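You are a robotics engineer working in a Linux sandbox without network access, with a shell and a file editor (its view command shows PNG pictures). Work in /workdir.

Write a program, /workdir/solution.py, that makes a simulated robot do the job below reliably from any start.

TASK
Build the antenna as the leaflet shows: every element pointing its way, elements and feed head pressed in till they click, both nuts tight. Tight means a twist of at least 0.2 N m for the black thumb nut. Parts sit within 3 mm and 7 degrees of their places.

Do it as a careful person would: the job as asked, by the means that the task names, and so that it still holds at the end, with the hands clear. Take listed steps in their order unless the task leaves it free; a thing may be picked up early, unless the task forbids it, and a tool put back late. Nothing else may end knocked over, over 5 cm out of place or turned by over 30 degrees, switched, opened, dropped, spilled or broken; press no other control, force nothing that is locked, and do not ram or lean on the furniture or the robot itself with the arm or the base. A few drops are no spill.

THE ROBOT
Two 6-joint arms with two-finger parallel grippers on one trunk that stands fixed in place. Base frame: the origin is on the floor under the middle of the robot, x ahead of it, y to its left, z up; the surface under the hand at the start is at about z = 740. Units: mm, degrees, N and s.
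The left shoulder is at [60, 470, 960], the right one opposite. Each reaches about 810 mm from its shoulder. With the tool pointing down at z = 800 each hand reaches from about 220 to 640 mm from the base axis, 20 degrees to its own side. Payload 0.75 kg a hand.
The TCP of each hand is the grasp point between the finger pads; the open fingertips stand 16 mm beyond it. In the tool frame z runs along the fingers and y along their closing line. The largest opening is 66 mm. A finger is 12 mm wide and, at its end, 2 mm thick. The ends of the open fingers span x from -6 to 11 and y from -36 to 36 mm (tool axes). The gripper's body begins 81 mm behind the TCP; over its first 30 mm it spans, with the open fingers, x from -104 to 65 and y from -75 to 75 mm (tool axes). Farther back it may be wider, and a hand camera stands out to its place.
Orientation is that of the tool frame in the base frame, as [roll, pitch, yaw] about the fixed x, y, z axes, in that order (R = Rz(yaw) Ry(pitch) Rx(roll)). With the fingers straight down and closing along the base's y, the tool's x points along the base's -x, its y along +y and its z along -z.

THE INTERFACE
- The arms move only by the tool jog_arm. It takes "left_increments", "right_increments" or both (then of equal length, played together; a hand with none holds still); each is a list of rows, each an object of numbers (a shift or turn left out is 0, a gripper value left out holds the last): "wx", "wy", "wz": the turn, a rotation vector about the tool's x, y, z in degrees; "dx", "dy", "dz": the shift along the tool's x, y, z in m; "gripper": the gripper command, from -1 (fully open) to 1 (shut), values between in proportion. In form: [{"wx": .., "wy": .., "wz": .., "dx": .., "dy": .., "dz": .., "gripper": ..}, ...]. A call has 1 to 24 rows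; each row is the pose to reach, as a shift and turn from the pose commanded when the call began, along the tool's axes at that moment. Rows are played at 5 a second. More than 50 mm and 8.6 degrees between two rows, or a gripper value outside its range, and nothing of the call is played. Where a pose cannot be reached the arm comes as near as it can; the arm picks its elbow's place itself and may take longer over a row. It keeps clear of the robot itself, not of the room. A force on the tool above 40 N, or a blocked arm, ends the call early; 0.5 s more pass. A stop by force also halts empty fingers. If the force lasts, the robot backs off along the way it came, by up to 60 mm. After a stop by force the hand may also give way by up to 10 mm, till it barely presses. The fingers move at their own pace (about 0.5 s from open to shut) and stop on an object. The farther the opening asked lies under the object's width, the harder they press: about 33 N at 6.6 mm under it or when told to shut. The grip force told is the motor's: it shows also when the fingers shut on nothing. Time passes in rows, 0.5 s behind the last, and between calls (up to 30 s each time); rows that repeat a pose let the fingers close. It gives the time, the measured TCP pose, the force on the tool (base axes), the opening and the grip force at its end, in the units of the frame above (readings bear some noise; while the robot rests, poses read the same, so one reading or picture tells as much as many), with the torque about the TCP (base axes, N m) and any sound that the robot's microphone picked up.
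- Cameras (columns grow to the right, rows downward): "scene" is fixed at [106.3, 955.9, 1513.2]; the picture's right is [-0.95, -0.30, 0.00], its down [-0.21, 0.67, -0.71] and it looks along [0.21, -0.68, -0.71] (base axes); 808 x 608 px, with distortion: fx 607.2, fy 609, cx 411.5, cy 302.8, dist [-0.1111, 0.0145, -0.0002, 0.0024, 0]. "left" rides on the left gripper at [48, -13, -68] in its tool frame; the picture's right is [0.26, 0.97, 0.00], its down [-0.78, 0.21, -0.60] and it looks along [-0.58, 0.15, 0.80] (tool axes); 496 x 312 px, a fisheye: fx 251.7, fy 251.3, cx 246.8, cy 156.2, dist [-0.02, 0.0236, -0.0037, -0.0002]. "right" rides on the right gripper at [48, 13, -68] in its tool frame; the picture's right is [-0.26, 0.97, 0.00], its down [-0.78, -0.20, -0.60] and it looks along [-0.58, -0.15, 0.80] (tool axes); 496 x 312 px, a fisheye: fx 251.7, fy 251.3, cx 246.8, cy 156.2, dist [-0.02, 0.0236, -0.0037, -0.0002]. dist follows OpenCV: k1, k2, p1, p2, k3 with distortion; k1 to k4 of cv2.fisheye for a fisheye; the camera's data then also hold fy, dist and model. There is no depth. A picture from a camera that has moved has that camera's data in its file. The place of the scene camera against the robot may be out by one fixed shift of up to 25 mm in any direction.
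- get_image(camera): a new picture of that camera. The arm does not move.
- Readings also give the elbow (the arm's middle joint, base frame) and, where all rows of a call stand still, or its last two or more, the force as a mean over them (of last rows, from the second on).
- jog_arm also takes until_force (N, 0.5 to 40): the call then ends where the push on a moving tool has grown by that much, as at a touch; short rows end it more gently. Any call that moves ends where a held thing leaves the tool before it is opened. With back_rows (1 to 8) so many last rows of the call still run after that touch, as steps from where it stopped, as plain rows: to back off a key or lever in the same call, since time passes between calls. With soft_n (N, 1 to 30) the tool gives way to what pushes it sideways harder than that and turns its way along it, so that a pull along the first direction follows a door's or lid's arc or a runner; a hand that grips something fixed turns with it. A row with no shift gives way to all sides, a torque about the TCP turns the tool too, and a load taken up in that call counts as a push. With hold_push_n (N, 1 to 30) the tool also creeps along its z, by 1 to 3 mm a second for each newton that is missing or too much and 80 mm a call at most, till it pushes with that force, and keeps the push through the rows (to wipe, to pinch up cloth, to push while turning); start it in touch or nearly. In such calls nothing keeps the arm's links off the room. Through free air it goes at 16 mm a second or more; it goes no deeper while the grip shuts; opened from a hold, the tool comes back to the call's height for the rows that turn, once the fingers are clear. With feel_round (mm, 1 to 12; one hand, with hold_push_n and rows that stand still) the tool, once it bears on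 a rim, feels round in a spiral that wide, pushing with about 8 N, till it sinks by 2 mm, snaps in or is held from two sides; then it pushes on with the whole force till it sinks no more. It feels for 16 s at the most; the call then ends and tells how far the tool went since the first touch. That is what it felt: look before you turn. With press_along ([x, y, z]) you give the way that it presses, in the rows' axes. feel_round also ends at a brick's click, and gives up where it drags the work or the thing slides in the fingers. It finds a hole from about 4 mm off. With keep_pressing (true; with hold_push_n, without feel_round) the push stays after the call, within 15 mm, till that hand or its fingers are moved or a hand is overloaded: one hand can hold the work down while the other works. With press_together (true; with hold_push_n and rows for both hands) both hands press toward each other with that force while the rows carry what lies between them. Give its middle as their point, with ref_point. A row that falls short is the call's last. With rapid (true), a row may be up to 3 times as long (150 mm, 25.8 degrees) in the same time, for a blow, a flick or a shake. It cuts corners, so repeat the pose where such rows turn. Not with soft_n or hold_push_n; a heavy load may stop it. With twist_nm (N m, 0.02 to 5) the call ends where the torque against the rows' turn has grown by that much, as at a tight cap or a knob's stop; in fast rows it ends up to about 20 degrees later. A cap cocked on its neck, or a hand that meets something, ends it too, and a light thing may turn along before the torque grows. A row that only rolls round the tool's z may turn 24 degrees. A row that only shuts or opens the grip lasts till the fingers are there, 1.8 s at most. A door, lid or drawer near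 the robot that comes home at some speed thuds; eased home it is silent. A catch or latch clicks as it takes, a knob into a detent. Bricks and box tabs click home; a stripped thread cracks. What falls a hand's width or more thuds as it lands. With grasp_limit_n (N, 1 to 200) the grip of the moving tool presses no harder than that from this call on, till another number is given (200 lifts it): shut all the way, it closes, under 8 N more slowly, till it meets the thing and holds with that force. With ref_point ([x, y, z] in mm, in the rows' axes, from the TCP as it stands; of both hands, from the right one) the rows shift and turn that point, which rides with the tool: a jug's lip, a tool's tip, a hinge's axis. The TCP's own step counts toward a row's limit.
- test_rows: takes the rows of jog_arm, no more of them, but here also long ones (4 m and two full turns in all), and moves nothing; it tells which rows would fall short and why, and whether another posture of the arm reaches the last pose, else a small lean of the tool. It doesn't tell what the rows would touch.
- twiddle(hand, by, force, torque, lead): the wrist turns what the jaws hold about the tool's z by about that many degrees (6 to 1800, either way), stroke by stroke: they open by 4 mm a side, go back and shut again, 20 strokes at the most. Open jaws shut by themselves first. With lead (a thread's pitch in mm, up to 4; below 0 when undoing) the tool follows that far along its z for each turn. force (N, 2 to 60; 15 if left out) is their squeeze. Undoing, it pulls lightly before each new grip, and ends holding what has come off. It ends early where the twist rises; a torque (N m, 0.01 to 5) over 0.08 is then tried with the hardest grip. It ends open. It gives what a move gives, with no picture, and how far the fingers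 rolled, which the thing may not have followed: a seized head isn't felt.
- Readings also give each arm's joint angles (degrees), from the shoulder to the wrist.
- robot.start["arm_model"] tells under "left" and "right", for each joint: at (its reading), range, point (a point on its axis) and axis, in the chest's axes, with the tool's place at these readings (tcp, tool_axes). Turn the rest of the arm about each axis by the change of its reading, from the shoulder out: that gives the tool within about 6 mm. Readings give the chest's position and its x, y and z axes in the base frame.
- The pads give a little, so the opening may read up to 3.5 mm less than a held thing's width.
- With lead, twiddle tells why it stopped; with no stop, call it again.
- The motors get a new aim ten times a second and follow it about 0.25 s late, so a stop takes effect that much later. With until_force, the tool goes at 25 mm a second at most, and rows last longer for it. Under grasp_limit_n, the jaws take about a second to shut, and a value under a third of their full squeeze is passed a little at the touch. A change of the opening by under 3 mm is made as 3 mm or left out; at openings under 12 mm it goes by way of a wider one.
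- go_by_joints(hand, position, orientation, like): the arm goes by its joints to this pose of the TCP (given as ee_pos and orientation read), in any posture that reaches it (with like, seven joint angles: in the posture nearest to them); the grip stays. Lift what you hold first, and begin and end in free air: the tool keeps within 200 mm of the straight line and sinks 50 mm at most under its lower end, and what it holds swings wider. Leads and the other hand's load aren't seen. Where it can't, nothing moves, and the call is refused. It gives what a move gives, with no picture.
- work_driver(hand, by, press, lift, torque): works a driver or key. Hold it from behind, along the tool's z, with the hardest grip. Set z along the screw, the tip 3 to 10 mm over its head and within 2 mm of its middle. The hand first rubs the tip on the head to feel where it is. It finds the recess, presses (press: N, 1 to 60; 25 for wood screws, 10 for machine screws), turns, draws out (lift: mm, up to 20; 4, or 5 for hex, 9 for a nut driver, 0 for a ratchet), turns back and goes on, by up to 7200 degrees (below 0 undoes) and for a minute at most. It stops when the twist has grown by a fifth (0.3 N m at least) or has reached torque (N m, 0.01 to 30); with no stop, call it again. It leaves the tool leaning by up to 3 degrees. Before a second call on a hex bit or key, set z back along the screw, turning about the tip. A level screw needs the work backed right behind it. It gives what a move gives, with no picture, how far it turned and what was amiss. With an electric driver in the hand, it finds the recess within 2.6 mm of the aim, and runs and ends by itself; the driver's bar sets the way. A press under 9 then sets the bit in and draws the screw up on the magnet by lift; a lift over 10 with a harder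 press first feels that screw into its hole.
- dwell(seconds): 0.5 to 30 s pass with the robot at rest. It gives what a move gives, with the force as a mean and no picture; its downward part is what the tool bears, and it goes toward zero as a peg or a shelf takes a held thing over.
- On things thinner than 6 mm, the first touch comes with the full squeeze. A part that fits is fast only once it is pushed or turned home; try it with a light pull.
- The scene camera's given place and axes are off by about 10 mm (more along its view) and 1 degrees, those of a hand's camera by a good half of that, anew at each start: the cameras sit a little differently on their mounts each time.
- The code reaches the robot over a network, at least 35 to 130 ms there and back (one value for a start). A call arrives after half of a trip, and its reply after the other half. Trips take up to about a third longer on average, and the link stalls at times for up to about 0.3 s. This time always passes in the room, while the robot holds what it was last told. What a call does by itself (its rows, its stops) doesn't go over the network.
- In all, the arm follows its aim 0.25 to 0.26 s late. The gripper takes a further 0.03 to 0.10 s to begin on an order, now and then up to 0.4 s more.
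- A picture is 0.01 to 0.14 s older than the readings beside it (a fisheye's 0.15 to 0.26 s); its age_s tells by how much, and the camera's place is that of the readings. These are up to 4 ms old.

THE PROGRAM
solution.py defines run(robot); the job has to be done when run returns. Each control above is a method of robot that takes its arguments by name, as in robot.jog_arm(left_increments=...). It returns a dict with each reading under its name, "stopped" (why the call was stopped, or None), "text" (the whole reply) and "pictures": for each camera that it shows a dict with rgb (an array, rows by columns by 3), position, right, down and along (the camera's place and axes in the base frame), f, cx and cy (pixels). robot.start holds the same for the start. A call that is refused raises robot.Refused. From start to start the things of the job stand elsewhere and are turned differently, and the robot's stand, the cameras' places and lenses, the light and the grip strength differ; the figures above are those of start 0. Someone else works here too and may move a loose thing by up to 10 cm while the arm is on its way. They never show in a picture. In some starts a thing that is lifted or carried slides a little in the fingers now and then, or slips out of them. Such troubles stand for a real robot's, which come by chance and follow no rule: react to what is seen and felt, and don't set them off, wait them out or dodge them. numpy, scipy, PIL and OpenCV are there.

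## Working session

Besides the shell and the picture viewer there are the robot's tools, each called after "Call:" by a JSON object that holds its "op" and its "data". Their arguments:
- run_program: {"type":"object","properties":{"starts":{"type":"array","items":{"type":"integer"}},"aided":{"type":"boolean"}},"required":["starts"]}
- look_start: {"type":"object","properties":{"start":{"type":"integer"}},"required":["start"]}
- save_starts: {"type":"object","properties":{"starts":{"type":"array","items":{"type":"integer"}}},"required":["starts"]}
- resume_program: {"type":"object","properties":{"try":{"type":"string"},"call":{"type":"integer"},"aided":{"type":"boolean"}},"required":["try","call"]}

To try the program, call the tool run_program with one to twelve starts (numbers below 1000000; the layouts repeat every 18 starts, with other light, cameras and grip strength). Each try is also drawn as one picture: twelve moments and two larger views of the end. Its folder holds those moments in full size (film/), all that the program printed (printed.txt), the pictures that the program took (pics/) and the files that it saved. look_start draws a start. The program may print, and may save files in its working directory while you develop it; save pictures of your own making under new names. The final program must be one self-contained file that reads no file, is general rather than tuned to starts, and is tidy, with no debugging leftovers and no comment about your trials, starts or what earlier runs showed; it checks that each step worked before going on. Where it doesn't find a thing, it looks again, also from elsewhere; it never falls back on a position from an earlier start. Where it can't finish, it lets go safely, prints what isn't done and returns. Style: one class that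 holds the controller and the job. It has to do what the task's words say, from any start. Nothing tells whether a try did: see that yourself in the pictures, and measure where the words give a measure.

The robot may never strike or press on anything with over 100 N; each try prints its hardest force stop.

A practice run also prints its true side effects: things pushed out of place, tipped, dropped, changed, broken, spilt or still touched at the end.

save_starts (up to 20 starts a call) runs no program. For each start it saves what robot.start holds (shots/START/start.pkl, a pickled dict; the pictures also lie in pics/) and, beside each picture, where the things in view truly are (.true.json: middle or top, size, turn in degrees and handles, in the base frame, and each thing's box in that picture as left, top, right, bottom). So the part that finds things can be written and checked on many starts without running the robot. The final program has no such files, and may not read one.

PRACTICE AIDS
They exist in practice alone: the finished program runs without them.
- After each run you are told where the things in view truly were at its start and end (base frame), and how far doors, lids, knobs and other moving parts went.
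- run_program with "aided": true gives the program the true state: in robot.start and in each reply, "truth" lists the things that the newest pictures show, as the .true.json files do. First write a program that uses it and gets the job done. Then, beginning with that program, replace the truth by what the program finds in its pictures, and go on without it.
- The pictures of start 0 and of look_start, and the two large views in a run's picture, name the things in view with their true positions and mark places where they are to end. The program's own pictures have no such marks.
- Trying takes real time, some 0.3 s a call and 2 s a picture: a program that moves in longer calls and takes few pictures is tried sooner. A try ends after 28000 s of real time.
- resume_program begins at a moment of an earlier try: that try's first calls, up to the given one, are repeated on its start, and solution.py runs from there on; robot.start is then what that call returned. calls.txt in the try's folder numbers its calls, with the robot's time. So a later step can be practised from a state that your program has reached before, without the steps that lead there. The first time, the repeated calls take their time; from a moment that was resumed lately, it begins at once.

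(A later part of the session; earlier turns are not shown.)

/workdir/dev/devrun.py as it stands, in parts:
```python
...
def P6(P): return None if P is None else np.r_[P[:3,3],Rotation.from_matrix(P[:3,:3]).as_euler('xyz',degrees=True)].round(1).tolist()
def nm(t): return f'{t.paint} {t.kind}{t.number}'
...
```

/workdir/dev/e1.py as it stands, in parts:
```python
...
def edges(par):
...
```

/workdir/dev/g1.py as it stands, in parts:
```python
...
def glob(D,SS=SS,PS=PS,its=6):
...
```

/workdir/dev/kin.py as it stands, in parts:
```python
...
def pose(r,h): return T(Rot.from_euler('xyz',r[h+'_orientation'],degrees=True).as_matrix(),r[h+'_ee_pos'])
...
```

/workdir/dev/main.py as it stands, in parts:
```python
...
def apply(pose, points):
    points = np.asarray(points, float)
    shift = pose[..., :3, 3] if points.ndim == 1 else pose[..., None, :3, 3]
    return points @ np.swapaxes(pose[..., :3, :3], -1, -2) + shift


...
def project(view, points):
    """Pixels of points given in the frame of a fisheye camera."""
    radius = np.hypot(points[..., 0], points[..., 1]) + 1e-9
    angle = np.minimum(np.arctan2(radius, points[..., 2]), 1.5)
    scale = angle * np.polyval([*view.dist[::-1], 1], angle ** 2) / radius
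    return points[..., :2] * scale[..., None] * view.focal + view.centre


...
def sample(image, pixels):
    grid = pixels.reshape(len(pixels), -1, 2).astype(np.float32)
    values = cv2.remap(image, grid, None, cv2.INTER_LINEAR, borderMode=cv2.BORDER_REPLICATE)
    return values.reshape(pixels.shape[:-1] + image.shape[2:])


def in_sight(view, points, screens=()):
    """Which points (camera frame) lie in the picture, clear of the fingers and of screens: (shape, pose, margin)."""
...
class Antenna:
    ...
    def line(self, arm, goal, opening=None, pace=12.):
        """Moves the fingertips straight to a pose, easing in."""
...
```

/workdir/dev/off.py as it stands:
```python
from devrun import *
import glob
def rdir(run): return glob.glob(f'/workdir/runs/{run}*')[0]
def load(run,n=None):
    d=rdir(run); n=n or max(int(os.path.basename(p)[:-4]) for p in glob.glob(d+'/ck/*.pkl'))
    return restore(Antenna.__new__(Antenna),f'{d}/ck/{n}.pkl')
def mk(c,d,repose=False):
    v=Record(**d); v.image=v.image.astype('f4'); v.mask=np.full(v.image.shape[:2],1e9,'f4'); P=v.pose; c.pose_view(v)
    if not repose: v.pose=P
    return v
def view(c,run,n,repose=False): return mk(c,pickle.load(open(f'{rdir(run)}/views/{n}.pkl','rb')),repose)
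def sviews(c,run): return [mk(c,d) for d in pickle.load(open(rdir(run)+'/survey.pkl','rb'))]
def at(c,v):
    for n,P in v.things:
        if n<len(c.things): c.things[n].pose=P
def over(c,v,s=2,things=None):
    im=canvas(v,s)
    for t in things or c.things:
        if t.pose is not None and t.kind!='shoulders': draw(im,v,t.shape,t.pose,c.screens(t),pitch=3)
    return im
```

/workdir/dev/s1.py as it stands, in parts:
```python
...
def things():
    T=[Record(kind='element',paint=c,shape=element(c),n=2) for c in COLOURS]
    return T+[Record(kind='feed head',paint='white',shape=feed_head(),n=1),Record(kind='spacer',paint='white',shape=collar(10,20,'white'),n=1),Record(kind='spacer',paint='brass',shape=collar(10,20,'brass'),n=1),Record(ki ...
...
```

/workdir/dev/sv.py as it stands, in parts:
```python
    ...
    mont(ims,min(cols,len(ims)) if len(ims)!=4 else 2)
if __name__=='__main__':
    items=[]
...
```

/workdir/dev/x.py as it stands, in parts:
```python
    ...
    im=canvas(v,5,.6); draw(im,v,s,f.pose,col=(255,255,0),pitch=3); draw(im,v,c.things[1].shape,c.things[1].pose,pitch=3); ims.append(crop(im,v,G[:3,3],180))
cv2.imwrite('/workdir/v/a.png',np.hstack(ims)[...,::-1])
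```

Call:
{"op": "run_program", "data": {"starts": [9,10,11,12,13,14,15,16,17,4]}}

```text
start 9: the program ran to its end; ended at 259 s after 144 calls; force stops 0; side effects: none; picture: runs/032_start9/film.png
truly, at the start (base frame, mm): upper boom middle [264.0, 294.0, 758.0], turned -92.0 degrees; red antenna element middle [586.0, 722.0, 747.0], turned 48.0 degrees; red antenna element middle [559.0, 15.0, 760.0], turned -91.0 degrees; orange antenna element middle [421.0, 796.0, 747.0], turned -166.0 degrees; orange antenna element middle [390.0, 18.0, 761.0], turned 89.0 degrees; yellow antenna element middle [364.0, 474.0, 747.0], turned -153.0 degrees; yellow antenna element middle [565.0, -103.0, 747.0], turned 86.0 degrees; green antenna element middle [541.0, 478.0, 747.0], turned 141.0 degrees; green antenna element middle [542.0, 103.0, 747.0], turned 141.0 degrees; blue antenna element middle [559.0, 269.0, 747.0], turned -154.0 degrees; blue antenna element middle [401.0, 258.0, 751.0], turned -142.0 degrees; purple antenna element middle [324.0, 718.0, 748.0], turned 96.0 degrees; purple antenna element middle [384.0, -118.0, 748.0], turned -78.0 degrees; brass spacer middle [314.0, 572.0, 750.0], turned 146.0 degrees; white spacer middle [361.0, 332.0, 750.0], turned 177.0 degrees; black thumb nut middle [258.0, -48.0, 756.0], turned -177.0 degrees
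truly, at the end (base frame, mm): upper boom middle [264.0, 294.0, 758.0], turned -92.0 degrees; red antenna element middle [586.0, 722.0, 747.0], turned 48.0 degrees; red antenna element middle [559.0, 15.0, 760.0], turned -91.0 degrees; orange antenna element middle [421.0, 796.0, 747.0], turned -166.0 degrees; orange antenna element middle [390.0, 18.0, 761.0], turned 89.0 degrees; yellow antenna element middle [364.0, 474.0, 747.0], turned -153.0 degrees; yellow antenna element middle [565.0, -103.0, 747.0], turned 86.0 degrees; green antenna element middle [541.0, 478.0, 747.0], turned 141.0 degrees; green antenna element middle [542.0, 103.0, 747.0], turned 141.0 degrees; blue antenna element middle [559.0, 269.0, 747.0], turned -154.0 degrees; blue antenna element middle [401.0, 258.0, 751.0], turned -142.0 degrees; purple antenna element middle [324.0, 718.0, 748.0], turned 96.0 degrees; purple antenna element middle [384.0, -118.0, 748.0], turned -78.0 degrees; brass spacer middle [314.0, 572.0, 750.0], turned 146.0 degrees; white spacer middle [361.0, 332.0, 750.0], turned 177.0 degrees; black thumb nut middle [258.0, -48.0, 756.0], turned -177.0 degrees

start 10: the program ran to its end; ended at 198 s after 100 calls; force stops 0; side effects: none; picture: runs/032_start10/film.png
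truly, at the start (base frame, mm): upper boom middle [271.0, 294.0, 756.0], turned 99.0 degrees; red antenna element middle [475.0, 816.0, 747.0], turned -171.0 degrees; red antenna element middle [570.0, 157.0, 747.0], turned 90.0 degrees; orange antenna element middle [695.0, 755.0, 747.0], turned 79.0 degrees; orange antenna element middle [613.0, 322.0, 747.0], turned 173.0 degrees; yellow antenna element middle [488.0, 559.0, 747.0], turned 7.0 degrees; yellow antenna element middle [610.0, 4.0, 747.0], turned 4.0 degrees; green antenna element middle [408.0, 432.0, 747.0], turned -54.0 degrees; green antenna element middle [402.0, -124.0, 747.0], turned -142.0 degrees; blue antenna element middle [610.0, 587.0, 747.0], turned -157.0 degrees; blue antenna element middle [291.0, -98.0, 747.0], turned -169.0 degrees; purple antenna element middle [617.0, 464.0, 748.0], turned -36.0 degrees; purple antenna element middle [406.0, 118.0, 748.0], turned 4.0 degrees; brass spacer middle [375.0, 693.0, 750.0], turned -179.0 degrees; white spacer middle [344.0, 332.0, 750.0], turned 74.0 degrees; black thumb nut middle [446.0, 317.0, 748.0], turned 15.0 degrees
truly, at the end (base frame, mm): upper boom middle [271.0, 294.0, 756.0], turned 99.0 degrees; red antenna element middle [475.0, 816.0, 747.0], turned -171.0 degrees; red antenna element middle [570.0, 157.0, 747.0], turned 90.0 degrees; orange antenna element middle [695.0, 755.0, 747.0], turned 79.0 degrees; orange antenna element middle [613.0, 322.0, 747.0], turned 173.0 degrees; yellow antenna element middle [488.0, 559.0, 747.0], turned 7.0 degrees; yellow antenna element middle [610.0, 4.0, 747.0], turned 4.0 degrees; green antenna element middle [408.0, 432.0, 747.0], turned -54.0 degrees; green antenna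 element middle [402.0, -124.0, 747.0], turned -142.0 degrees; blue antenna element middle [610.0, 587.0, 747.0], turned -157.0 degrees; blue antenna element middle [291.0, -98.0, 747.0], turned -169.0 degrees; purple antenna element middle [617.0, 464.0, 748.0], turned -36.0 degrees; purple antenna element middle [406.0, 118.0, 748.0], turned 4.0 degrees; brass spacer middle [375.0, 693.0, 750.0], turned -179.0 degrees; white spacer middle [344.0, 332.0, 750.0], turned 74.0 degrees; black thumb nut middle [446.0, 317.0, 748.0], turned 15.0 degrees

start 11: the program ran to its end; ended at 199 s after 100 calls; force stops 0; side effects: none; picture: runs/032_start11/film.png
truly, at the start (base frame, mm): upper boom middle [244.0, 66.0, 758.0], turned -86.0 degrees; red antenna element middle [535.0, 490.0, 760.0], turned -92.0 degrees; red antenna element middle [390.0, 116.0, 747.0], turned 75.0 degrees; orange antenna element middle [571.0, 152.0, 747.0], turned -133.0 degrees; orange antenna element middle [354.0, -259.0, 747.0], turned -83.0 degrees; yellow antenna element middle [332.0, 203.0, 747.0], turned 52.0 degrees; yellow antenna element middle [516.0, -14.0, 751.0], turned -51.0 degrees; green antenna element middle [424.0, 590.0, 747.0], turned 9.0 degrees; green antenna element middle [645.0, -140.0, 747.0], turned 160.0 degrees; blue antenna element middle [579.0, 324.0, 747.0], turned 115.0 degrees; blue antenna element middle [230.0, -208.0, 752.0], turned 31.0 degrees; purple antenna element middle [482.0, 311.0, 748.0], turned 175.0 degrees; purple antenna element middle [547.0, -237.0, 748.0], turned -24.0 degrees; brass spacer middle [403.0, 295.0, 750.0], turned 31.0 degrees; white spacer middle [512.0, 583.0, 750.0], turned 3.0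 degrees; black thumb nut middle [551.0, -331.0, 748.0], turned 16.0 degrees
truly, at the end (base frame, mm): upper boom middle [244.0, 66.0, 758.0], turned -86.0 degrees; red antenna element middle [535.0, 490.0, 760.0], turned -92.0 degrees; red antenna element middle [390.0, 116.0, 747.0], turned 75.0 degrees; orange antenna element middle [571.0, 152.0, 747.0], turned -133.0 degrees; orange antenna element middle [354.0, -259.0, 747.0], turned -83.0 degrees; yellow antenna element middle [332.0, 203.0, 747.0], turned 52.0 degrees; yellow antenna element middle [516.0, -14.0, 751.0], turned -51.0 degrees; green antenna element middle [424.0, 590.0, 747.0], turned 9.0 degrees; green antenna element middle [645.0, -140.0, 747.0], turned 160.0 degrees; blue antenna element middle [579.0, 324.0, 747.0], turned 115.0 degrees; blue antenna element middle [230.0, -208.0, 752.0], turned 31.0 degrees; purple antenna element middle [482.0, 311.0, 748.0], turned 175.0 degrees; purple antenna element middle [547.0, -237.0, 748.0], turned -24.0 degrees; brass spacer middle [403.0, 295.0, 750.0], turned 31.0 degrees; white spacer middle [512.0, 583.0, 750.0], turned 3.0 degrees; black thumb nut middle [551.0, -331.0, 748.0], turned 16.0 degrees

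start 12: the program ran to its end; ended at 259 s after 144 calls; force stops 0; side effects: none; picture: runs/032_start12/film.png
truly, at the start (base frame, mm): upper boom middle [252.0, 279.0, 758.0], turned -90.0 degrees; red antenna element middle [558.0, 624.0, 747.0], turned 41.0 degrees; red antenna element middle [427.0, 275.0, 750.0], turned -67.0 degrees; orange antenna element middle [455.0, 791.0, 747.0], turned 60.0 degrees; orange antenna element middle [490.0, 86.0, 761.0], turned 92.0 degrees; yellow antenna element middle [407.0, 521.0, 747.0], turned -178.0 degrees; yellow antenna element middle [407.0, 178.0, 752.0], turned 122.0 degrees; green antenna element middle [541.0, 366.0, 747.0], turned -12.0 degrees; green antenna element middle [289.0, -130.0, 747.0], turned 71.0 degrees; blue antenna element middle [546.0, 469.0, 747.0], turned -34.0 degrees; blue antenna element middle [577.0, 178.0, 747.0], turned -95.0 degrees; purple antenna element middle [334.0, 630.0, 748.0], turned -61.0 degrees; purple antenna element middle [330.0, 6.0, 748.0], turned 68.0 degrees; brass spacer middle [288.0, 713.0, 750.0], turned 58.0 degrees; white spacer middle [211.0, 415.0, 750.0], turned 100.0 degrees; black thumb nut middle [656.0, -87.0, 748.0], turned -142.0 degrees
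truly, at the end (base frame, mm): upper boom middle [252.0, 279.0, 758.0], turned -90.0 degrees; red antenna element middle [558.0, 624.0, 747.0], turned 41.0 degrees; red antenna element middle [427.0, 275.0, 750.0], turned -67.0 degrees; orange antenna element middle [455.0, 791.0, 747.0], turned 60.0 degrees; orange antenna element middle [490.0, 86.0, 761.0], turned 92.0 degrees; yellow antenna element middle [407.0, 521.0, 747.0], turned -178.0 degrees; yellow antenna element middle [407.0, 178.0, 752.0], turned 122.0 degrees; green antenna element middle [541.0, 366.0, 747.0], turned -12.0 degrees; green antenna element middle [289.0, -130.0, 747.0], turned 71.0 degrees; blue antenna element middle [546.0, 469.0, 747.0], turned -34.0 degrees; blue antenna element middle [577.0, 178.0, 747.0], turned -95.0 degrees; purple antenna element middle [334.0, 630.0, 748.0], turned -61.0 degrees; purple antenna element middle [330.0, 6.0, 748.0], turned 68.0 degrees; brass spacer middle [288.0, 713.0, 750.0], turned 58.0 degrees; white spacer middle [211.0, 415.0, 750.0], turned 100.0 degrees; black thumb nut middle [656.0, -87.0, 748.0], turned -142.0 degrees

start 13: the program ran to its end; ended at 199 s after 105 calls; force stops 0; side effects: none; picture: runs/032_start13/film.png
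truly, at the start (base frame, mm): upper boom middle [319.0, 347.0, 758.0], turned -91.0 degrees; red antenna element middle [544.0, 471.0, 747.0], turned -68.0 degrees; red antenna element middle [623.0, 73.0, 760.0], turned -102.0 degrees; orange antenna element middle [596.0, 644.0, 747.0], turned 82.0 degrees; orange antenna element middle [624.0, -89.0, 747.0], turned 175.0 degrees; yellow antenna element middle [414.0, 420.0, 747.0], turned -109.0 degrees; yellow antenna element middle [579.0, -20.0, 761.0], turned -102.0 degrees; green antenna element middle [283.0, 778.0, 747.0], turned 105.0 degrees; green antenna element middle [600.0, 211.0, 747.0], turned 160.0 degrees; blue antenna element middle [402.0, 543.0, 747.0], turned 33.0 degrees; blue antenna element middle [575.0, 319.0, 747.0], turned 86.0 degrees; purple antenna element middle [378.0, 776.0, 748.0], turned -37.0 degrees; purple antenna element middle [567.0, 157.0, 748.0], turned 178.0 degrees; brass spacer middle [400.0, 630.0, 750.0], turned 104.0 degrees; white spacer middle [244.0, 356.0, 750.0], turned -178.0 degrees; black thumb nut middle [339.0, 96.0, 749.0], turned -150.0 degrees
truly, at the end (base frame, mm): upper boom middle [319.0, 347.0, 758.0], turned -91.0 degrees; red antenna element middle [544.0, 471.0, 747.0], turned -68.0 degrees; red antenna element middle [623.0, 73.0, 760.0], turned -102.0 degrees; orange antenna element middle [596.0, 644.0, 747.0], turned 82.0 degrees; orange antenna element middle [624.0, -89.0, 747.0], turned 175.0 degrees; yellow antenna element middle [414.0, 420.0, 747.0], turned -109.0 degrees; yellow antenna element middle [579.0, -20.0, 761.0], turned -102.0 degrees; green antenna element middle [283.0, 778.0, 747.0], turned 105.0 degrees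; green antenna element middle [600.0, 211.0, 747.0], turned 160.0 degrees; blue antenna element middle [402.0, 543.0, 747.0], turned 33.0 degrees; blue antenna element middle [575.0, 319.0, 747.0], turned 86.0 degrees; purple antenna element middle [378.0, 776.0, 748.0], turned -37.0 degrees; purple antenna element middle [567.0, 157.0, 748.0], turned 178.0 degrees; brass spacer middle [400.0, 630.0, 750.0], turned 104.0 degrees; white spacer middle [244.0, 356.0, 750.0], turned -178.0 degrees; black thumb nut middle [339.0, 96.0, 749.0], turned -150.0 degrees

start 14: the program ran to its end; ended at 196 s after 100 calls; force stops 0; side effects: none; picture: runs/032_start14/film.png
truly, at the start (base frame, mm): upper boom middle [228.0, 311.0, 758.0], turned -90.0 degrees; red antenna element middle [552.0, 791.0, 747.0], turned 124.0 degrees; red antenna element middle [536.0, 25.0, 760.0], turned -90.0 degrees; orange antenna element middle [584.0, 561.0, 747.0], turned -58.0 degrees; orange antenna element middle [338.0, -182.0, 747.0], turned -168.0 degrees; yellow antenna element middle [436.0, 774.0, 747.0], turned 64.0 degrees; yellow antenna element middle [682.0, -77.0, 747.0], turned 39.0 degrees; green antenna element middle [576.0, 452.0, 747.0], turned 173.0 degrees; green antenna element middle [571.0, 119.0, 747.0], turned 68.0 degrees; blue antenna element middle [403.0, 384.0, 747.0], turned 83.0 degrees; blue antenna element middle [327.0, 232.0, 747.0], turned 73.0 degrees; purple antenna element middle [555.0, 363.0, 748.0], turned -156.0 degrees; purple antenna element middle [360.0, 67.0, 748.0], turned -96.0 degrees; brass spacer middle [349.0, 303.0, 750.0], turned -48.0 degrees; white spacer middle [296.0, 409.0, 750.0],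 turned -94.0 degrees; black thumb nut middle [588.0, -116.0, 748.0], turned -86.0 degrees
truly, at the end (base frame, mm): upper boom middle [228.0, 311.0, 758.0], turned -90.0 degrees; red antenna element middle [552.0, 791.0, 747.0], turned 124.0 degrees; red antenna element middle [536.0, 25.0, 760.0], turned -90.0 degrees; orange antenna element middle [584.0, 561.0, 747.0], turned -58.0 degrees; orange antenna element middle [338.0, -182.0, 747.0], turned -168.0 degrees; yellow antenna element middle [436.0, 774.0, 747.0], turned 64.0 degrees; yellow antenna element middle [682.0, -77.0, 747.0], turned 39.0 degrees; green antenna element middle [576.0, 452.0, 747.0], turned 173.0 degrees; green antenna element middle [571.0, 119.0, 747.0], turned 68.0 degrees; blue antenna element middle [403.0, 384.0, 747.0], turned 83.0 degrees; blue antenna element middle [327.0, 232.0, 747.0], turned 73.0 degrees; purple antenna element middle [555.0, 363.0, 748.0], turned -156.0 degrees; purple antenna element middle [360.0, 67.0, 748.0], turned -96.0 degrees; brass spacer middle [349.0, 303.0, 750.0], turned -48.0 degrees; white spacer middle [296.0, 409.0, 750.0], turned -94.0 degrees; black thumb nut middle [588.0, -116.0, 748.0], turned -86.0 degrees

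start 15: the program ran to its end; ended at 265 s after 144 calls; force stops 0; side effects: none; picture: runs/032_start15/film.png
truly, at the start (base frame, mm): upper boom middle [233.0, 114.0, 758.0], turned 96.0 degrees; red antenna element middle [598.0, 562.0, 747.0], turned 35.0 degrees; red antenna element middle [573.0, -298.0, 747.0], turned -61.0 degrees; orange antenna element middle [318.0, 476.0, 747.0], turned -86.0 degrees; orange antenna element middle [548.0, 88.0, 747.0], turned -146.0 degrees; yellow antenna element middle [375.0, 278.0, 747.0], turned -124.0 degrees; yellow antenna element middle [304.0, -388.0, 747.0], turned -7.0 degrees; green antenna element middle [582.0, 325.0, 747.0], turned -118.0 degrees; green antenna element middle [333.0, -225.0, 747.0], turned -70.0 degrees; blue antenna element middle [420.0, 581.0, 747.0], turned 50.0 degrees; blue antenna element middle [552.0, -56.0, 747.0], turned -49.0 degrees; purple antenna element middle [297.0, 255.0, 748.0], turned 92.0 degrees; purple antenna element middle [665.0, -213.0, 748.0], turned -171.0 degrees; brass spacer middle [527.0, 177.0, 750.0], turned -102.0 degrees; white spacer middle [335.0, 107.0, 750.0], turned -12.0 degrees; black thumb nut middle [328.0, 158.0, 748.0], turned 78.0 degrees
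truly, at the end (base frame, mm): upper boom middle [233.0, 114.0, 758.0], turned 96.0 degrees; red antenna element middle [598.0, 562.0, 747.0], turned 35.0 degrees; red antenna element middle [573.0, -298.0, 747.0], turned -61.0 degrees; orange antenna element middle [318.0, 476.0, 747.0], turned -86.0 degrees; orange antenna element middle [548.0, 88.0, 747.0], turned -146.0 degrees; yellow antenna element middle [375.0, 278.0, 747.0], turned -124.0 degrees; yellow antenna element middle [304.0, -388.0, 747.0], turned -7.0 degrees; green antenna element middle [582.0, 325.0, 747.0], turned -118.0 degrees; green antenna element middle [333.0, -225.0, 747.0], turned -70.0 degrees; blue antenna element middle [420.0, 581.0, 747.0], turned 50.0 degrees; blue antenna element middle [552.0, -56.0, 747.0], turned -49.0 degrees; purple antenna element middle [297.0, 255.0, 748.0], turned 92.0 degrees; purple antenna element middle [665.0, -213.0, 748.0], turned -171.0 degrees; brass spacer middle [527.0, 177.0, 750.0], turned -102.0 degrees; white spacer middle [335.0, 107.0, 750.0], turned -12.0 degrees; black thumb nut middle [328.0, 158.0, 748.0], turned 78.0 degrees

start 16: the program ran to its end; ended at 192 s after 99 calls; force stops 0; side effects: none; picture: runs/032_start16/film.png
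truly, at the start (base frame, mm): upper boom middle [257.0, 276.0, 750.0], turned -86.0 degrees; red antenna element middle [722.0, 641.0, 747.0], turned 17.0 degrees; red antenna element middle [366.0, 279.0, 749.0], turned 150.0 degrees; orange antenna element middle [439.0, 470.0, 747.0], turned -122.0 degrees; orange antenna element middle [626.0, 284.0, 747.0], turned -83.0 degrees; yellow antenna element middle [630.0, 481.0, 747.0], turned 92.0 degrees; yellow antenna element middle [607.0, 9.0, 747.0], turned 49.0 degrees; green antenna element middle [408.0, 774.0, 747.0], turned 75.0 degrees; green antenna element middle [411.0, -70.0, 747.0], turned 84.0 degrees; blue antenna element middle [591.0, 769.0, 747.0], turned -133.0 degrees; blue antenna element middle [440.0, 55.0, 747.0], turned 30.0 degrees; purple antenna element middle [331.0, 718.0, 748.0], turned 113.0 degrees; purple antenna element middle [345.0, -168.0, 748.0], turned 10.0 degrees; brass spacer middle [556.0, 473.0, 750.0], turned -48.0 degrees; white spacer middle [324.0, 403.0, 758.0], turned -12.0 degrees; black thumb nut middle [624.0, 170.0, 748.0], turned -135.0 degrees
truly, at the end (base frame, mm): upper boom middle [257.0, 276.0, 750.0], turned -86.0 degrees; red antenna element middle [722.0, 641.0, 747.0], turned 17.0 degrees; red antenna element middle [366.0, 279.0, 749.0], turned 150.0 degrees; orange antenna element middle [439.0, 470.0, 747.0], turned -122.0 degrees; orange antenna element middle [626.0, 284.0, 747.0], turned -83.0 degrees; yellow antenna element middle [630.0, 481.0, 747.0], turned 92.0 degrees; yellow antenna element middle [607.0, 9.0, 747.0], turned 49.0 degrees; green antenna element middle [408.0, 774.0, 747.0], turned 75.0 degrees; green antenna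 element middle [411.0, -70.0, 747.0], turned 84.0 degrees; blue antenna element middle [591.0, 769.0, 747.0], turned -133.0 degrees; blue antenna element middle [440.0, 55.0, 747.0], turned 30.0 degrees; purple antenna element middle [331.0, 718.0, 748.0], turned 113.0 degrees; purple antenna element middle [345.0, -168.0, 748.0], turned 10.0 degrees; brass spacer middle [556.0, 473.0, 750.0], turned -48.0 degrees; white spacer middle [324.0, 403.0, 758.0], turned -12.0 degrees; black thumb nut middle [624.0, 170.0, 748.0], turned -135.0 degrees

start 17: the program ran to its end; ended at 189 s after 100 calls; force stops 0; side effects: none; picture: runs/032_start17/film.png
truly, at the start (base frame, mm): upper boom middle [269.0, 302.0, 756.0], turned 98.0 degrees; red antenna element middle [413.0, 821.0, 747.0], turned 165.0 degrees; red antenna element middle [601.0, 278.0, 747.0], turned 70.0 degrees; orange antenna element middle [720.0, 711.0, 747.0], turned -6.0 degrees; orange antenna element middle [626.0, 135.0, 747.0], turned -137.0 degrees; yellow antenna element middle [404.0, 538.0, 747.0], turned 162.0 degrees; yellow antenna element middle [515.0, -140.0, 747.0], turned -129.0 degrees; green antenna element middle [436.0, 725.0, 762.0], turned 90.0 degrees; green antenna element middle [381.0, 94.0, 747.0], turned -167.0 degrees; blue antenna element middle [576.0, 597.0, 747.0], turned -115.0 degrees; blue antenna element middle [468.0, 155.0, 747.0], turned 76.0 degrees; purple antenna element middle [410.0, 387.0, 748.0], turned 3.0 degrees; purple antenna element middle [403.0, -97.0, 748.0], turned -39.0 degrees; brass spacer middle [634.0, 524.0, 750.0], turned -153.0 degrees; white spacer middle [301.0, 555.0, 750.0], turned 142.0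 degrees; black thumb nut middle [454.0, 311.0, 749.0], turned 78.0 degrees
truly, at the end (base frame, mm): upper boom middle [269.0, 302.0, 756.0], turned 98.0 degrees; red antenna element middle [413.0, 821.0, 747.0], turned 165.0 degrees; red antenna element middle [601.0, 278.0, 747.0], turned 70.0 degrees; orange antenna element middle [720.0, 711.0, 747.0], turned -6.0 degrees; orange antenna element middle [626.0, 135.0, 747.0], turned -137.0 degrees; yellow antenna element middle [404.0, 538.0, 747.0], turned 162.0 degrees; yellow antenna element middle [515.0, -140.0, 747.0], turned -129.0 degrees; green antenna element middle [436.0, 725.0, 762.0], turned 90.0 degrees; green antenna element middle [381.0, 94.0, 747.0], turned -167.0 degrees; blue antenna element middle [576.0, 597.0, 747.0], turned -115.0 degrees; blue antenna element middle [468.0, 155.0, 747.0], turned 76.0 degrees; purple antenna element middle [410.0, 387.0, 748.0], turned 3.0 degrees; purple antenna element middle [403.0, -97.0, 748.0], turned -39.0 degrees; brass spacer middle [634.0, 524.0, 750.0], turned -153.0 degrees; white spacer middle [301.0, 555.0, 750.0], turned 142.0 degrees; black thumb nut middle [454.0, 311.0, 749.0], turned 78.0 degrees

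start 4: the program ran to its end; ended at 198 s after 100 calls; force stops 0; side effects: none; picture: runs/032_start4/film.png
truly, at the start (base frame, mm): upper boom middle [249.0, 164.0, 758.0], turned -88.0 degrees; red antenna element middle [432.0, 412.0, 747.0], turned -177.0 degrees; red antenna element middle [468.0, -253.0, 747.0], turned 164.0 degrees; orange antenna element middle [653.0, 560.0, 747.0], turned -106.0 degrees; orange antenna element middle [569.0, -106.0, 747.0], turned -24.0 degrees; yellow antenna element middle [589.0, 279.0, 747.0], turned 49.0 degrees; yellow antenna element middle [513.0, -175.0, 761.0], turned -90.0 degrees; green antenna element middle [551.0, 510.0, 747.0], turned -70.0 degrees; green antenna element middle [577.0, 80.0, 747.0], turned 50.0 degrees; blue antenna element middle [334.0, 548.0, 747.0], turned -67.0 degrees; blue antenna element middle [393.0, -5.0, 747.0], turned 72.0 degrees; purple antenna element middle [413.0, 659.0, 748.0], turned -153.0 degrees; purple antenna element middle [327.0, -178.0, 748.0], turned 76.0 degrees; brass spacer middle [200.0, 458.0, 750.0], turned -90.0 degrees; white spacer middle [351.0, 219.0, 750.0], turned 168.0 degrees; black thumb nut middle [296.0, -23.0, 748.0], turned -79.0 degrees
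truly, at the end (base frame, mm): upper boom middle [249.0, 164.0, 758.0], turned -88.0 degrees; red antenna element middle [432.0, 412.0, 747.0], turned -177.0 degrees; red antenna element middle [468.0, -253.0, 747.0], turned 164.0 degrees; orange antenna element middle [653.0, 560.0, 747.0], turned -106.0 degrees; orange antenna element middle [569.0, -106.0, 747.0], turned -24.0 degrees; yellow antenna element middle [513.0, -175.0, 761.0], turned -90.0 degrees; green antenna element middle [551.0, 510.0, 747.0], turned -70.0 degrees; green antenna element middle [577.0, 80.0, 747.0], turned 50.0 degrees; blue antenna element middle [334.0, 548.0, 747.0], turned -67.0 degrees; blue antenna element middle [393.0, -5.0, 747.0], turned 72.0 degrees; purple antenna element middle [413.0, 659.0, 748.0], turned -153.0 degrees; purple antenna element middle [327.0, -178.0, 748.0], turned 76.0 degrees; brass spacer middle [200.0, 458.0, 750.0], turned -90.0 degrees; white spacer middle [351.0, 219.0, 750.0], turned 168.0 degrees; black thumb nut middle [296.0, -23.0, 748.0], turned -79.0 degrees; black thumb nut middle [352.0, -106.0, 748.0], turned -59.0 degrees
```

```bash
cd /workdir/dev; export OMP_NUM_THREADS=1 OPENBLAS_NUM_THREADS=1; ls ../shots | tr '\n' ' '; ls ../shots/9 ../shots/9/pics; python3 -c "
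import json,glob
d=json.load(open(glob.glob('/workdir/shots/9/pics/*scene*.true.json')[0])); print(type(d), len(d)); print(d[1] if isinstance(d,list) else list(d.items())[:2]); print([e.get('name') for e in (d if isinstance(d,list) else d['things'])])"; for k in 4 9 10 11 12 13 14 15 16 17; do echo $k $(grep -v "^ " ../runs/032_start$k/notes.txt | cut -c1-260); done; ls ../runs/032_start9
```

```text
0 1 10 11 12 13 14 15 16 17 2 3 4 5 6 7 8 9 ../shots/9:
pics
start.pkl

../shots/9/pics:
000_left.json
000_left.png
000_left.true.json
000_right.json
000_right.png
000_right.true.json
000_scene.json
000_scene.png
000_scene.true.json
<class 'dict'> 2
[('time_s', 0.0), ('things', [{'name': 'upper boom', 'centre': [264.0, 294.0, 758.0], 'size': [380.0, 20.0, 20.0], 'yaw': -92.0, 'tilt': 0, 'foot_top_z': [748.0, 768.0], 'box': [466, 263, 543, 382]}, {'name': 'red antenna element', 'centre': [586.0, 722.0, 747.0], 'size': [18.0, 159.0, 29.0], 'yaw': 48.0, 'tilt': 90, 'foot_top_z': [736.0, 759.0], 'box': [208, 395, 299, 436]}, {'name': 'red antenna element', 'centre': [559.0, 15.0, 760.0], 'size': [18.0, 159.0, 29.0], 'yaw': -91.0, 'tilt': 4, 'foot_top_z': [740.0, 779.0], 'box': [397, 208, 459, 225]}, {'name': 'orange antenna element', 'centre': [421.0, 796.0, 747.0], 'size': [18.0, 134.0, 29.0], 'yaw': -166.0, 'tilt': 90, 'foot_top_z': [736.0, 759.0], 'box': [273, 461, 356, 484]}, {'name': 'orange antenna element', 'centre': [390.0, 18.0, 761.0], 'size': [18.0, 134.0, 29.0], 'yaw': 89.0, 'tilt': 3, 'foot_top_z': [742.0, 779.0], 'box': [466, 218, 523, 241]}, {'name': 'yellow antenna element', 'centre': [364.0, 474.0, 747.0], 'size': [18.0, 113.0, 29.0], 'yaw': -153.0, 'tilt': 90, 'foot_top_z': [736.0, 759.0], 'box': [396, 354, 457, 370]}, {'name': 'yellow antenna element', 'centre':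 [565.0, -103.0, 747.0], 'size': [18.0, 113.0, 29.0], 'yaw': 86.0, 'tilt': 90, 'foot_top_z': [736.0, 759.0], 'box': [434, 185, 458, 212]}, {'name': 'green antenna element', 'centre': [541.0, 478.0, 747.0], 'size': [18.0, 96.0, 29.0], 'yaw': 141.0, 'tilt': 90, 'foot_top_z': [736.0, 759.0], 'box': [327, 318, 358, 355]}, {'name': 'green antenna element', 'centre': [542.0, 103.0, 747.0], 'size': [18.0, 96.0, 29.0], 'yaw': 141.0, 'tilt': 90, 'foot_top_z': [736.0, 759.0], 'box': [405, 226, 433, 254]}, {'name': 'blue antenna element', 'centre': [559.0, 269.0, 747.0], 'size': [18.0, 81.0, 29.0], 'yaw': -154.0, 'tilt': 90, 'foot_top_z': [736.0, 759.0], 'box': [362, 271, 399, 284]}, {'name': 'blue antenna element', 'centre': [401.0, 258.0, 751.0], 'size': [18.0, 81.0, 29.0], 'yaw': -142.0, 'tilt': 90, 'foot_top_z': [740.0, 762.0], 'box': [432, 285, 471, 298]}, {'name': 'purple antenna element', 'centre': [324.0, 718.0, 748.0], 'size': [18.0, 69.0, 29.0], 'yaw': 96.0, 'tilt': 90, 'foot_top_z': [736.0, 759.0], 'box': [384, 443, 405, 483]}, {'name': 'purple antenna element', 'centre': [384.0, -118.0, 748.0], 'size': [18.0, 69.0, 29.0], 'yaw': -78.0, 'tilt': 90, 'foot_top_z': [736.0, 759.0], 'box': [506, 203, 519, 220]}, {'name': 'brass spacer', 'centre': [314.0, 572.0, 750.0], 'size': [20.0, 19.0, 20.0], 'yaw': 146.0, 'tilt': 0, 'foot_top_z': [740.0, 760.0], 'box': [425, 396, 437, 412]}, {'name': 'white spacer', 'centre': [361.0, 332.0, 750.0], 'size': [20.0, 19.0, 20.0], 'yaw': 177.0, 'tilt': 0, 'foot_top_z': [740.0, 760.0], 'box': [451, 312, 461, 325]}, {'name': 'black thumb nut', 'centre': [258.0, -48.0, 756.0], 'size': [26.0, 25.0, 17.0], 'yaw': -177.0, 'tilt': 0, 'foot_top_z': [748.0, 765.0], 'box': [551, 227, 563, 239]}])]
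['upper boom', 'red antenna element', 'red antenna element', 'orange antenna element', 'orange antenna element', 'yellow antenna element', 'yellow antenna element', 'green antenna element', 'green antenna element', 'blue antenna element', 'blue antenna element', 'purple antenna element', 'purple antenna element', 'brass spacer', 'white spacer', 'black thumb nut']
4 [440.3, 366.3, 810.0, 0.0, 0.0, 0.3] [15, 8] ['rack', 'rack', 'holder', 'tray', 'tray', 'rest'] missing [] == ck 100 survey t=198 real=290 cpu=36 view=30
9 [455.5, 465.7, 810.0, 0.0, 0.0, 0.0] [15, 7] ['rack', 'rack', 'holder', 'tray', 'tray'] missing [] == ck 144 survey t=259 real=359 cpu=48 view=44
10 [507.2, 513.8, 810.0, 0.0, 0.0, 0.1] [15, 7] ['rack', 'rack', 'holder', 'tray', 'tray', 'rest'] missing [] == ck 100 survey t=198 real=297 cpu=37 view=30
11 [451.9, 259.6, 810.0, 0.0, 0.0, -0.7] [14, 7] ['rack', 'rack', 'holder', 'tray', 'tray'] missing [] == ck 100 survey t=199 real=305 cpu=39 view=30
12 [459.8, 460.6, 810.0, 0.0, 0.0, -0.5] [15, 7] ['rack', 'rack', 'holder', 'tray', 'tray'] missing [] == ck 144 survey t=258 real=320 cpu=42 view=44
13 [506.9, 509.9, 810.0, 0.0, 0.0, -0.2] [16, 6] ['rack', 'rack', 'holder', 'tray', 'tray', 'rest'] missing [] == ck 105 survey t=199 real=305 cpu=40 view=32
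14 [446.7, 460.8, 810.0, 0.0, 0.0, -0.2] [15, 7] ['rack', 'rack', 'holder', 'tray', 'tray', 'rest'] missing [] == ck 100 survey t=196 real=285 cpu=37 view=30
15 [452.2, 263.4, 810.0, 0.0, 0.0, 0.2] [15, 7] ['rack', 'rack', 'holder', 'tray', 'tray', 'rest'] missing [] == ck 144 survey t=265 real=344 cpu=39 view=44
16 [499.9, 464.9, 810.0, 0.0, 0.0, 0.0] [16, 7] ['rack', 'rack', 'holder', 'tray', 'tray', 'rest'] missing [] == ck 99 survey t=192 real=295 cpu=37 view=30
17 [500.0, 512.9, 810.0, 0.0, 0.0, -0.1] [15, 7] ['rack', 'rack', 'holder', 'tray', 'tray', 'rest'] missing [] == ck 100 survey t=189 real=290 cpu=41 view=30
calls.txt
ck
film
film.png
notes.txt
pics
printed.txt
solution.py
views
```

```bash
cd /workdir/dev; export OMP_NUM_THREADS=1 OPENBLAS_NUM_THREADS=1; cat > ortho.py <<'EOF'
from off import *
import json
def first_ck(run): return min(int(os.path.basename(p)[:-4]) for p in glob.glob(rdir(run)+'/ck/*.pkl'))
def ortho(run,px=1.25):
    c=load(run,first_ck(run)); V=[view(c,run,n,True) for n in range(1,c.nv+1)]; bx,by=c.boom.pose[:2,3]
    xs=np.arange(bx+270,bx-300,-px); ys=np.arange(by+420,by-750,-px)
    cells=np.stack(np.meshgrid(xs,ys,[TABLE+9],indexing='ij'),-1)[:,:,0]; tot=0; W=1e-30
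    for v in V:
        a=apply(inv(v.pose),cells.reshape(-1,3)); w=(in_sight(v,a)*(100*(v.pose[2,3]-TABLE)/(a**2).sum(1))**14).reshape(cells.shape[:2]+(1,))
        tot=tot+w*v.gain*sample(v.image,project(v,a.reshape(cells.shape))); W=W+w
    im=np.clip(tot/W*130,0,255).astype('u1')
    for t in c.things[1:]:
        if t.pose is None: continue
        for e in t.shape.edges[t.shape.edges[:,19]>=0]:
            q=apply(t.pose,e[:6].reshape(2,3)); p=np.c_[(ys[0]-q[:,1])/px,(xs[0]-q[:,0])/px].round().astype(int)
            if t.loose and t.kind!='upper boom' and e[19]>1: continue
            cv2.line(im,tuple(p[0].tolist()),tuple(p[1].tolist()),(255,0,255) if t.loose else (0,255,255),1)
    cv2.putText(im,run,(5,20),0,.7,(255,255,0),2); return im
def check(run):
    c=load(run,first_ck(run)); k=int(run.split('start')[1])%18; T=[e for f in glob.glob(f'/workdir/shots/{k}/pics/*.true.json') for e in json.load(open(f))['things']]; out=[]; seen=set()
    for e in T:
        if str(e['centre']) in seen: continue
        seen.add(str(e['centre'])); S=[t for t in c.things if t.loose and t.pose is not None and t.kind.split()[-1] in e['name'] and (t.paint in e['name'] or t.paint=='many')]
        if not S: continue
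        d=min(norm(apply(t.pose,t.shape.middle)-e['centre']) for t in S)
        if d>3: out.append(f"{e['name']} {e['centre']} {d:.0f}")
    print(run,out,[(nm(t),P6(t.pose)) for t in c.things if t.loose and t.kind!='element' and t.pose is not None and abs(t.pose[2,2]-1)>.002 and not(t.kind=='spacer' and t.pose[2,2]<-.998)])
if __name__=='__main__':
    if sys.argv[1]=='c':
        for r in sys.argv[2:]: check(r)
    else:
        ims=[ortho(r) for r in sys.argv[1:]]; ims+=[0*ims[0]]*(len(ims)%2)
        h=min(i.shape[0] for i in ims); w=min(i.shape[1] for i in ims); ims=[i[:h,:w] for i in ims]
        cv2.imwrite('/workdir/v/a.png',np.vstack([np.hstack(ims[i:i+2]) for i in range(0,len(ims),2)])[...,::-1])
EOF
python3 ortho.py c 032_start{4,9,10,11,12,13,14,15,16,17}; python3 ortho.py 032_start{9,10,11,12,13,14}
```

```text
032_start4 ['upper boom [249.0, 164.0, 758.0] 8', 'red antenna element [432.0, 412.0, 747.0] 10', 'red antenna element [468.0, -253.0, 747.0] 7', 'orange antenna element [653.0, 560.0, 747.0] 11', 'orange antenna element [569.0, -106.0, 747.0] 8', 'yellow antenna element [589.0, 279.0, 747.0] 10', 'yellow antenna element [513.0, -175.0, 761.0] 462', 'green antenna element [551.0, 510.0, 747.0] 10', 'green antenna element [577.0, 80.0, 747.0] 10', 'blue antenna element [334.0, 548.0, 747.0] 10', 'blue antenna element [393.0, -5.0, 747.0] 9', 'purple antenna element [413.0, 659.0, 748.0] 11', 'purple antenna element [327.0, -178.0, 748.0] 8', 'brass spacer [200.0, 458.0, 750.0] 682', 'white spacer [351.0, 219.0, 750.0] 9', 'black thumb nut [296.0, -23.0, 748.0] 8'] [('brass spacer14', [459.0, -172.6, 772.2, 83.8, -0.0, 92.9]), ('white feed head19', [294.4, -291.9, 751.4, 90.0, -0.0, -100.7])]
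032_start9 ['upper boom [264.0, 294.0, 758.0] 6', 'red antenna element [586.0, 722.0, 747.0] 5', 'red antenna element [559.0, 15.0, 760.0] 5', 'orange antenna element [421.0, 796.0, 747.0] 6', 'orange antenna element [390.0, 18.0, 761.0] 6', 'yellow antenna element [364.0, 474.0, 747.0] 5', 'yellow antenna element [565.0, -103.0, 747.0] 6', 'green antenna element [541.0, 478.0, 747.0] 5', 'green antenna element [542.0, 103.0, 747.0] 6', 'blue antenna element [559.0, 269.0, 747.0] 6', 'blue antenna element [401.0, 258.0, 751.0] 5', 'purple antenna element [324.0, 718.0, 748.0] 6', 'purple antenna element [384.0, -118.0, 748.0] 6', 'brass spacer [314.0, 572.0, 750.0] 5', 'white spacer [361.0, 332.0, 750.0] 5', 'black thumb nut [258.0, -48.0, 756.0] 6'] [('white feed head19', [567.3, 392.1, 750.7, 90.0, 0.0, -85.7])]
032_start10 ['upper boom [271.0, 294.0, 756.0] 8', 'red antenna element [475.0, 816.0, 747.0] 6', 'red antenna element [570.0, 157.0, 747.0] 7', 'orange antenna element [695.0, 755.0, 747.0] 5', 'orange antenna element [613.0, 322.0, 747.0] 7', 'yellow antenna element [488.0, 559.0, 747.0] 7', 'yellow antenna element [610.0, 4.0, 747.0] 8', 'green antenna element [408.0, 432.0, 747.0] 8', 'green antenna element [402.0, -124.0, 747.0] 9', 'blue antenna element [610.0, 587.0, 747.0] 7', 'blue antenna element [291.0, -98.0, 747.0] 9', 'purple antenna element [617.0, 464.0, 748.0] 8', 'purple antenna element [406.0, 118.0, 748.0] 8', 'brass spacer [375.0, 693.0, 750.0] 6', 'white spacer [344.0, 332.0, 750.0] 7', 'black thumb nut [446.0, 317.0, 748.0] 7'] [('black nut18', [274.3, 11.7, 752.6, 90.0, -0.0, -84.3]), ('white feed head19', [390.1, 541.9, 751.6, 90.0, 0.0, -36.9])]
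032_start11 ['red antenna element [535.0, 490.0, 760.0] 8', 'red antenna element [390.0, 116.0, 747.0] 4', 'orange antenna element [571.0, 152.0, 747.0] 6', 'orange antenna element [354.0, -259.0, 747.0] 6', 'yellow antenna element [516.0, -14.0, 751.0] 6', 'green antenna element [424.0, 590.0, 747.0] 8', 'green antenna element [645.0, -140.0, 747.0] 8', 'blue antenna element [579.0, 324.0, 747.0] 7', 'blue antenna element [230.0, -208.0, 752.0] 5', 'purple antenna element [482.0, 311.0, 748.0] 6', 'purple antenna element [547.0, -237.0, 748.0] 7', 'brass spacer [403.0, 295.0, 750.0] 4', 'white spacer [512.0, 583.0, 750.0] 9', 'black thumb nut [551.0, -331.0, 748.0] 9'] [('white feed head19', [455.2, -106.9, 751.2, 90.0, 0.0, 130.2])]
032_start12 ['upper boom [252.0, 279.0, 758.0] 9', 'red antenna element [558.0, 624.0, 747.0] 11', 'red antenna element [427.0, 275.0, 750.0] 9', 'orange antenna element [455.0, 791.0, 747.0] 12', 'orange antenna element [490.0, 86.0, 761.0] 11', 'yellow antenna element [407.0, 521.0, 747.0] 10', 'yellow antenna element [407.0, 178.0, 752.0] 8', 'green antenna element [541.0, 366.0, 747.0] 10', 'green antenna element [289.0, -130.0, 747.0] 4', 'blue antenna element [546.0, 469.0, 747.0] 11', 'blue antenna element [577.0, 178.0, 747.0] 9', 'purple antenna element [334.0, 630.0, 748.0] 12', 'purple antenna element [330.0, 6.0, 748.0] 6', 'brass spacer [288.0, 713.0, 750.0] 12', 'white spacer [211.0, 415.0, 750.0] 10', 'black thumb nut [656.0, -87.0, 748.0] 7'] [('white feed head19', [352.4, -196.4, 750.3, 90.0, -0.0, -14.4])]
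032_start13 ['upper boom [319.0, 347.0, 758.0] 7', 'red antenna element [544.0, 471.0, 747.0] 8', 'red antenna element [623.0, 73.0, 760.0] 7', 'orange antenna element [596.0, 644.0, 747.0] 8', 'orange antenna element [624.0, -89.0, 747.0] 7', 'yellow antenna element [414.0, 420.0, 747.0] 8', 'yellow antenna element [579.0, -20.0, 761.0] 7', 'green antenna element [283.0, 778.0, 747.0] 7', 'green antenna element [600.0, 211.0, 747.0] 8', 'blue antenna element [402.0, 543.0, 747.0] 6', 'blue antenna element [575.0, 319.0, 747.0] 7', 'purple antenna element [378.0, 776.0, 748.0] 8', 'purple antenna element [567.0, 157.0, 748.0] 7', 'brass spacer [400.0, 630.0, 750.0] 7', 'white spacer [244.0, 356.0, 750.0] 7', 'black thumb nut [339.0, 96.0, 749.0] 8'] [('white feed head19', [445.1, 156.1, 750.9, 90.0, -0.0, 6.5])]
032_start14 ['upper boom [228.0, 311.0, 758.0] 4', 'red antenna element [552.0, 791.0, 747.0] 5', 'red antenna element [536.0, 25.0, 760.0] 6', 'orange antenna element [584.0, 561.0, 747.0] 5', 'orange antenna element [338.0, -182.0, 747.0] 6', 'yellow antenna element [436.0, 774.0, 747.0] 5', 'yellow antenna element [682.0, -77.0, 747.0] 7', 'green antenna element [576.0, 452.0, 747.0] 6', 'green antenna element [571.0, 119.0, 747.0] 6', 'blue antenna element [403.0, 384.0, 747.0] 5', 'blue antenna element [327.0, 232.0, 747.0] 5', 'purple antenna element [555.0, 363.0, 748.0] 5', 'purple antenna element [360.0, 67.0, 748.0] 5', 'brass spacer [349.0, 303.0, 750.0] 4', 'white spacer [296.0, 409.0, 750.0] 5', 'black thumb nut [588.0, -116.0, 748.0] 7'] [('white feed head19', [549.2, 284.8, 751.4, 90.0, -0.0, 15.6])]
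032_start15 ['red antenna element [573.0, -298.0, 747.0] 4', 'orange antenna element [548.0, 88.0, 747.0] 3', 'yellow antenna element [304.0, -388.0, 747.0] 3', 'green antenna element [333.0, -225.0, 747.0] 4', 'blue antenna element [552.0, -56.0, 747.0] 4', 'purple antenna element [665.0, -213.0, 748.0] 5', 'white spacer [335.0, 107.0, 750.0] 3'] [('white feed head19', [216.0, -121.4, 751.3, 90.0, -0.0, 170.1])]
032_start16 [] [('white feed head19', [390.7, 350.7, 751.2, 90.0, -0.0, -171.1])]
032_start17 ['yellow antenna element [515.0, -140.0, 747.0] 4'] [('black nut17', [454.0, 309.8, 749.1, 1.0, -7.7, 0.7]), ('white feed head19', [348.1, -84.9, 751.4, 90.0, -0.0, -66.7])]
```

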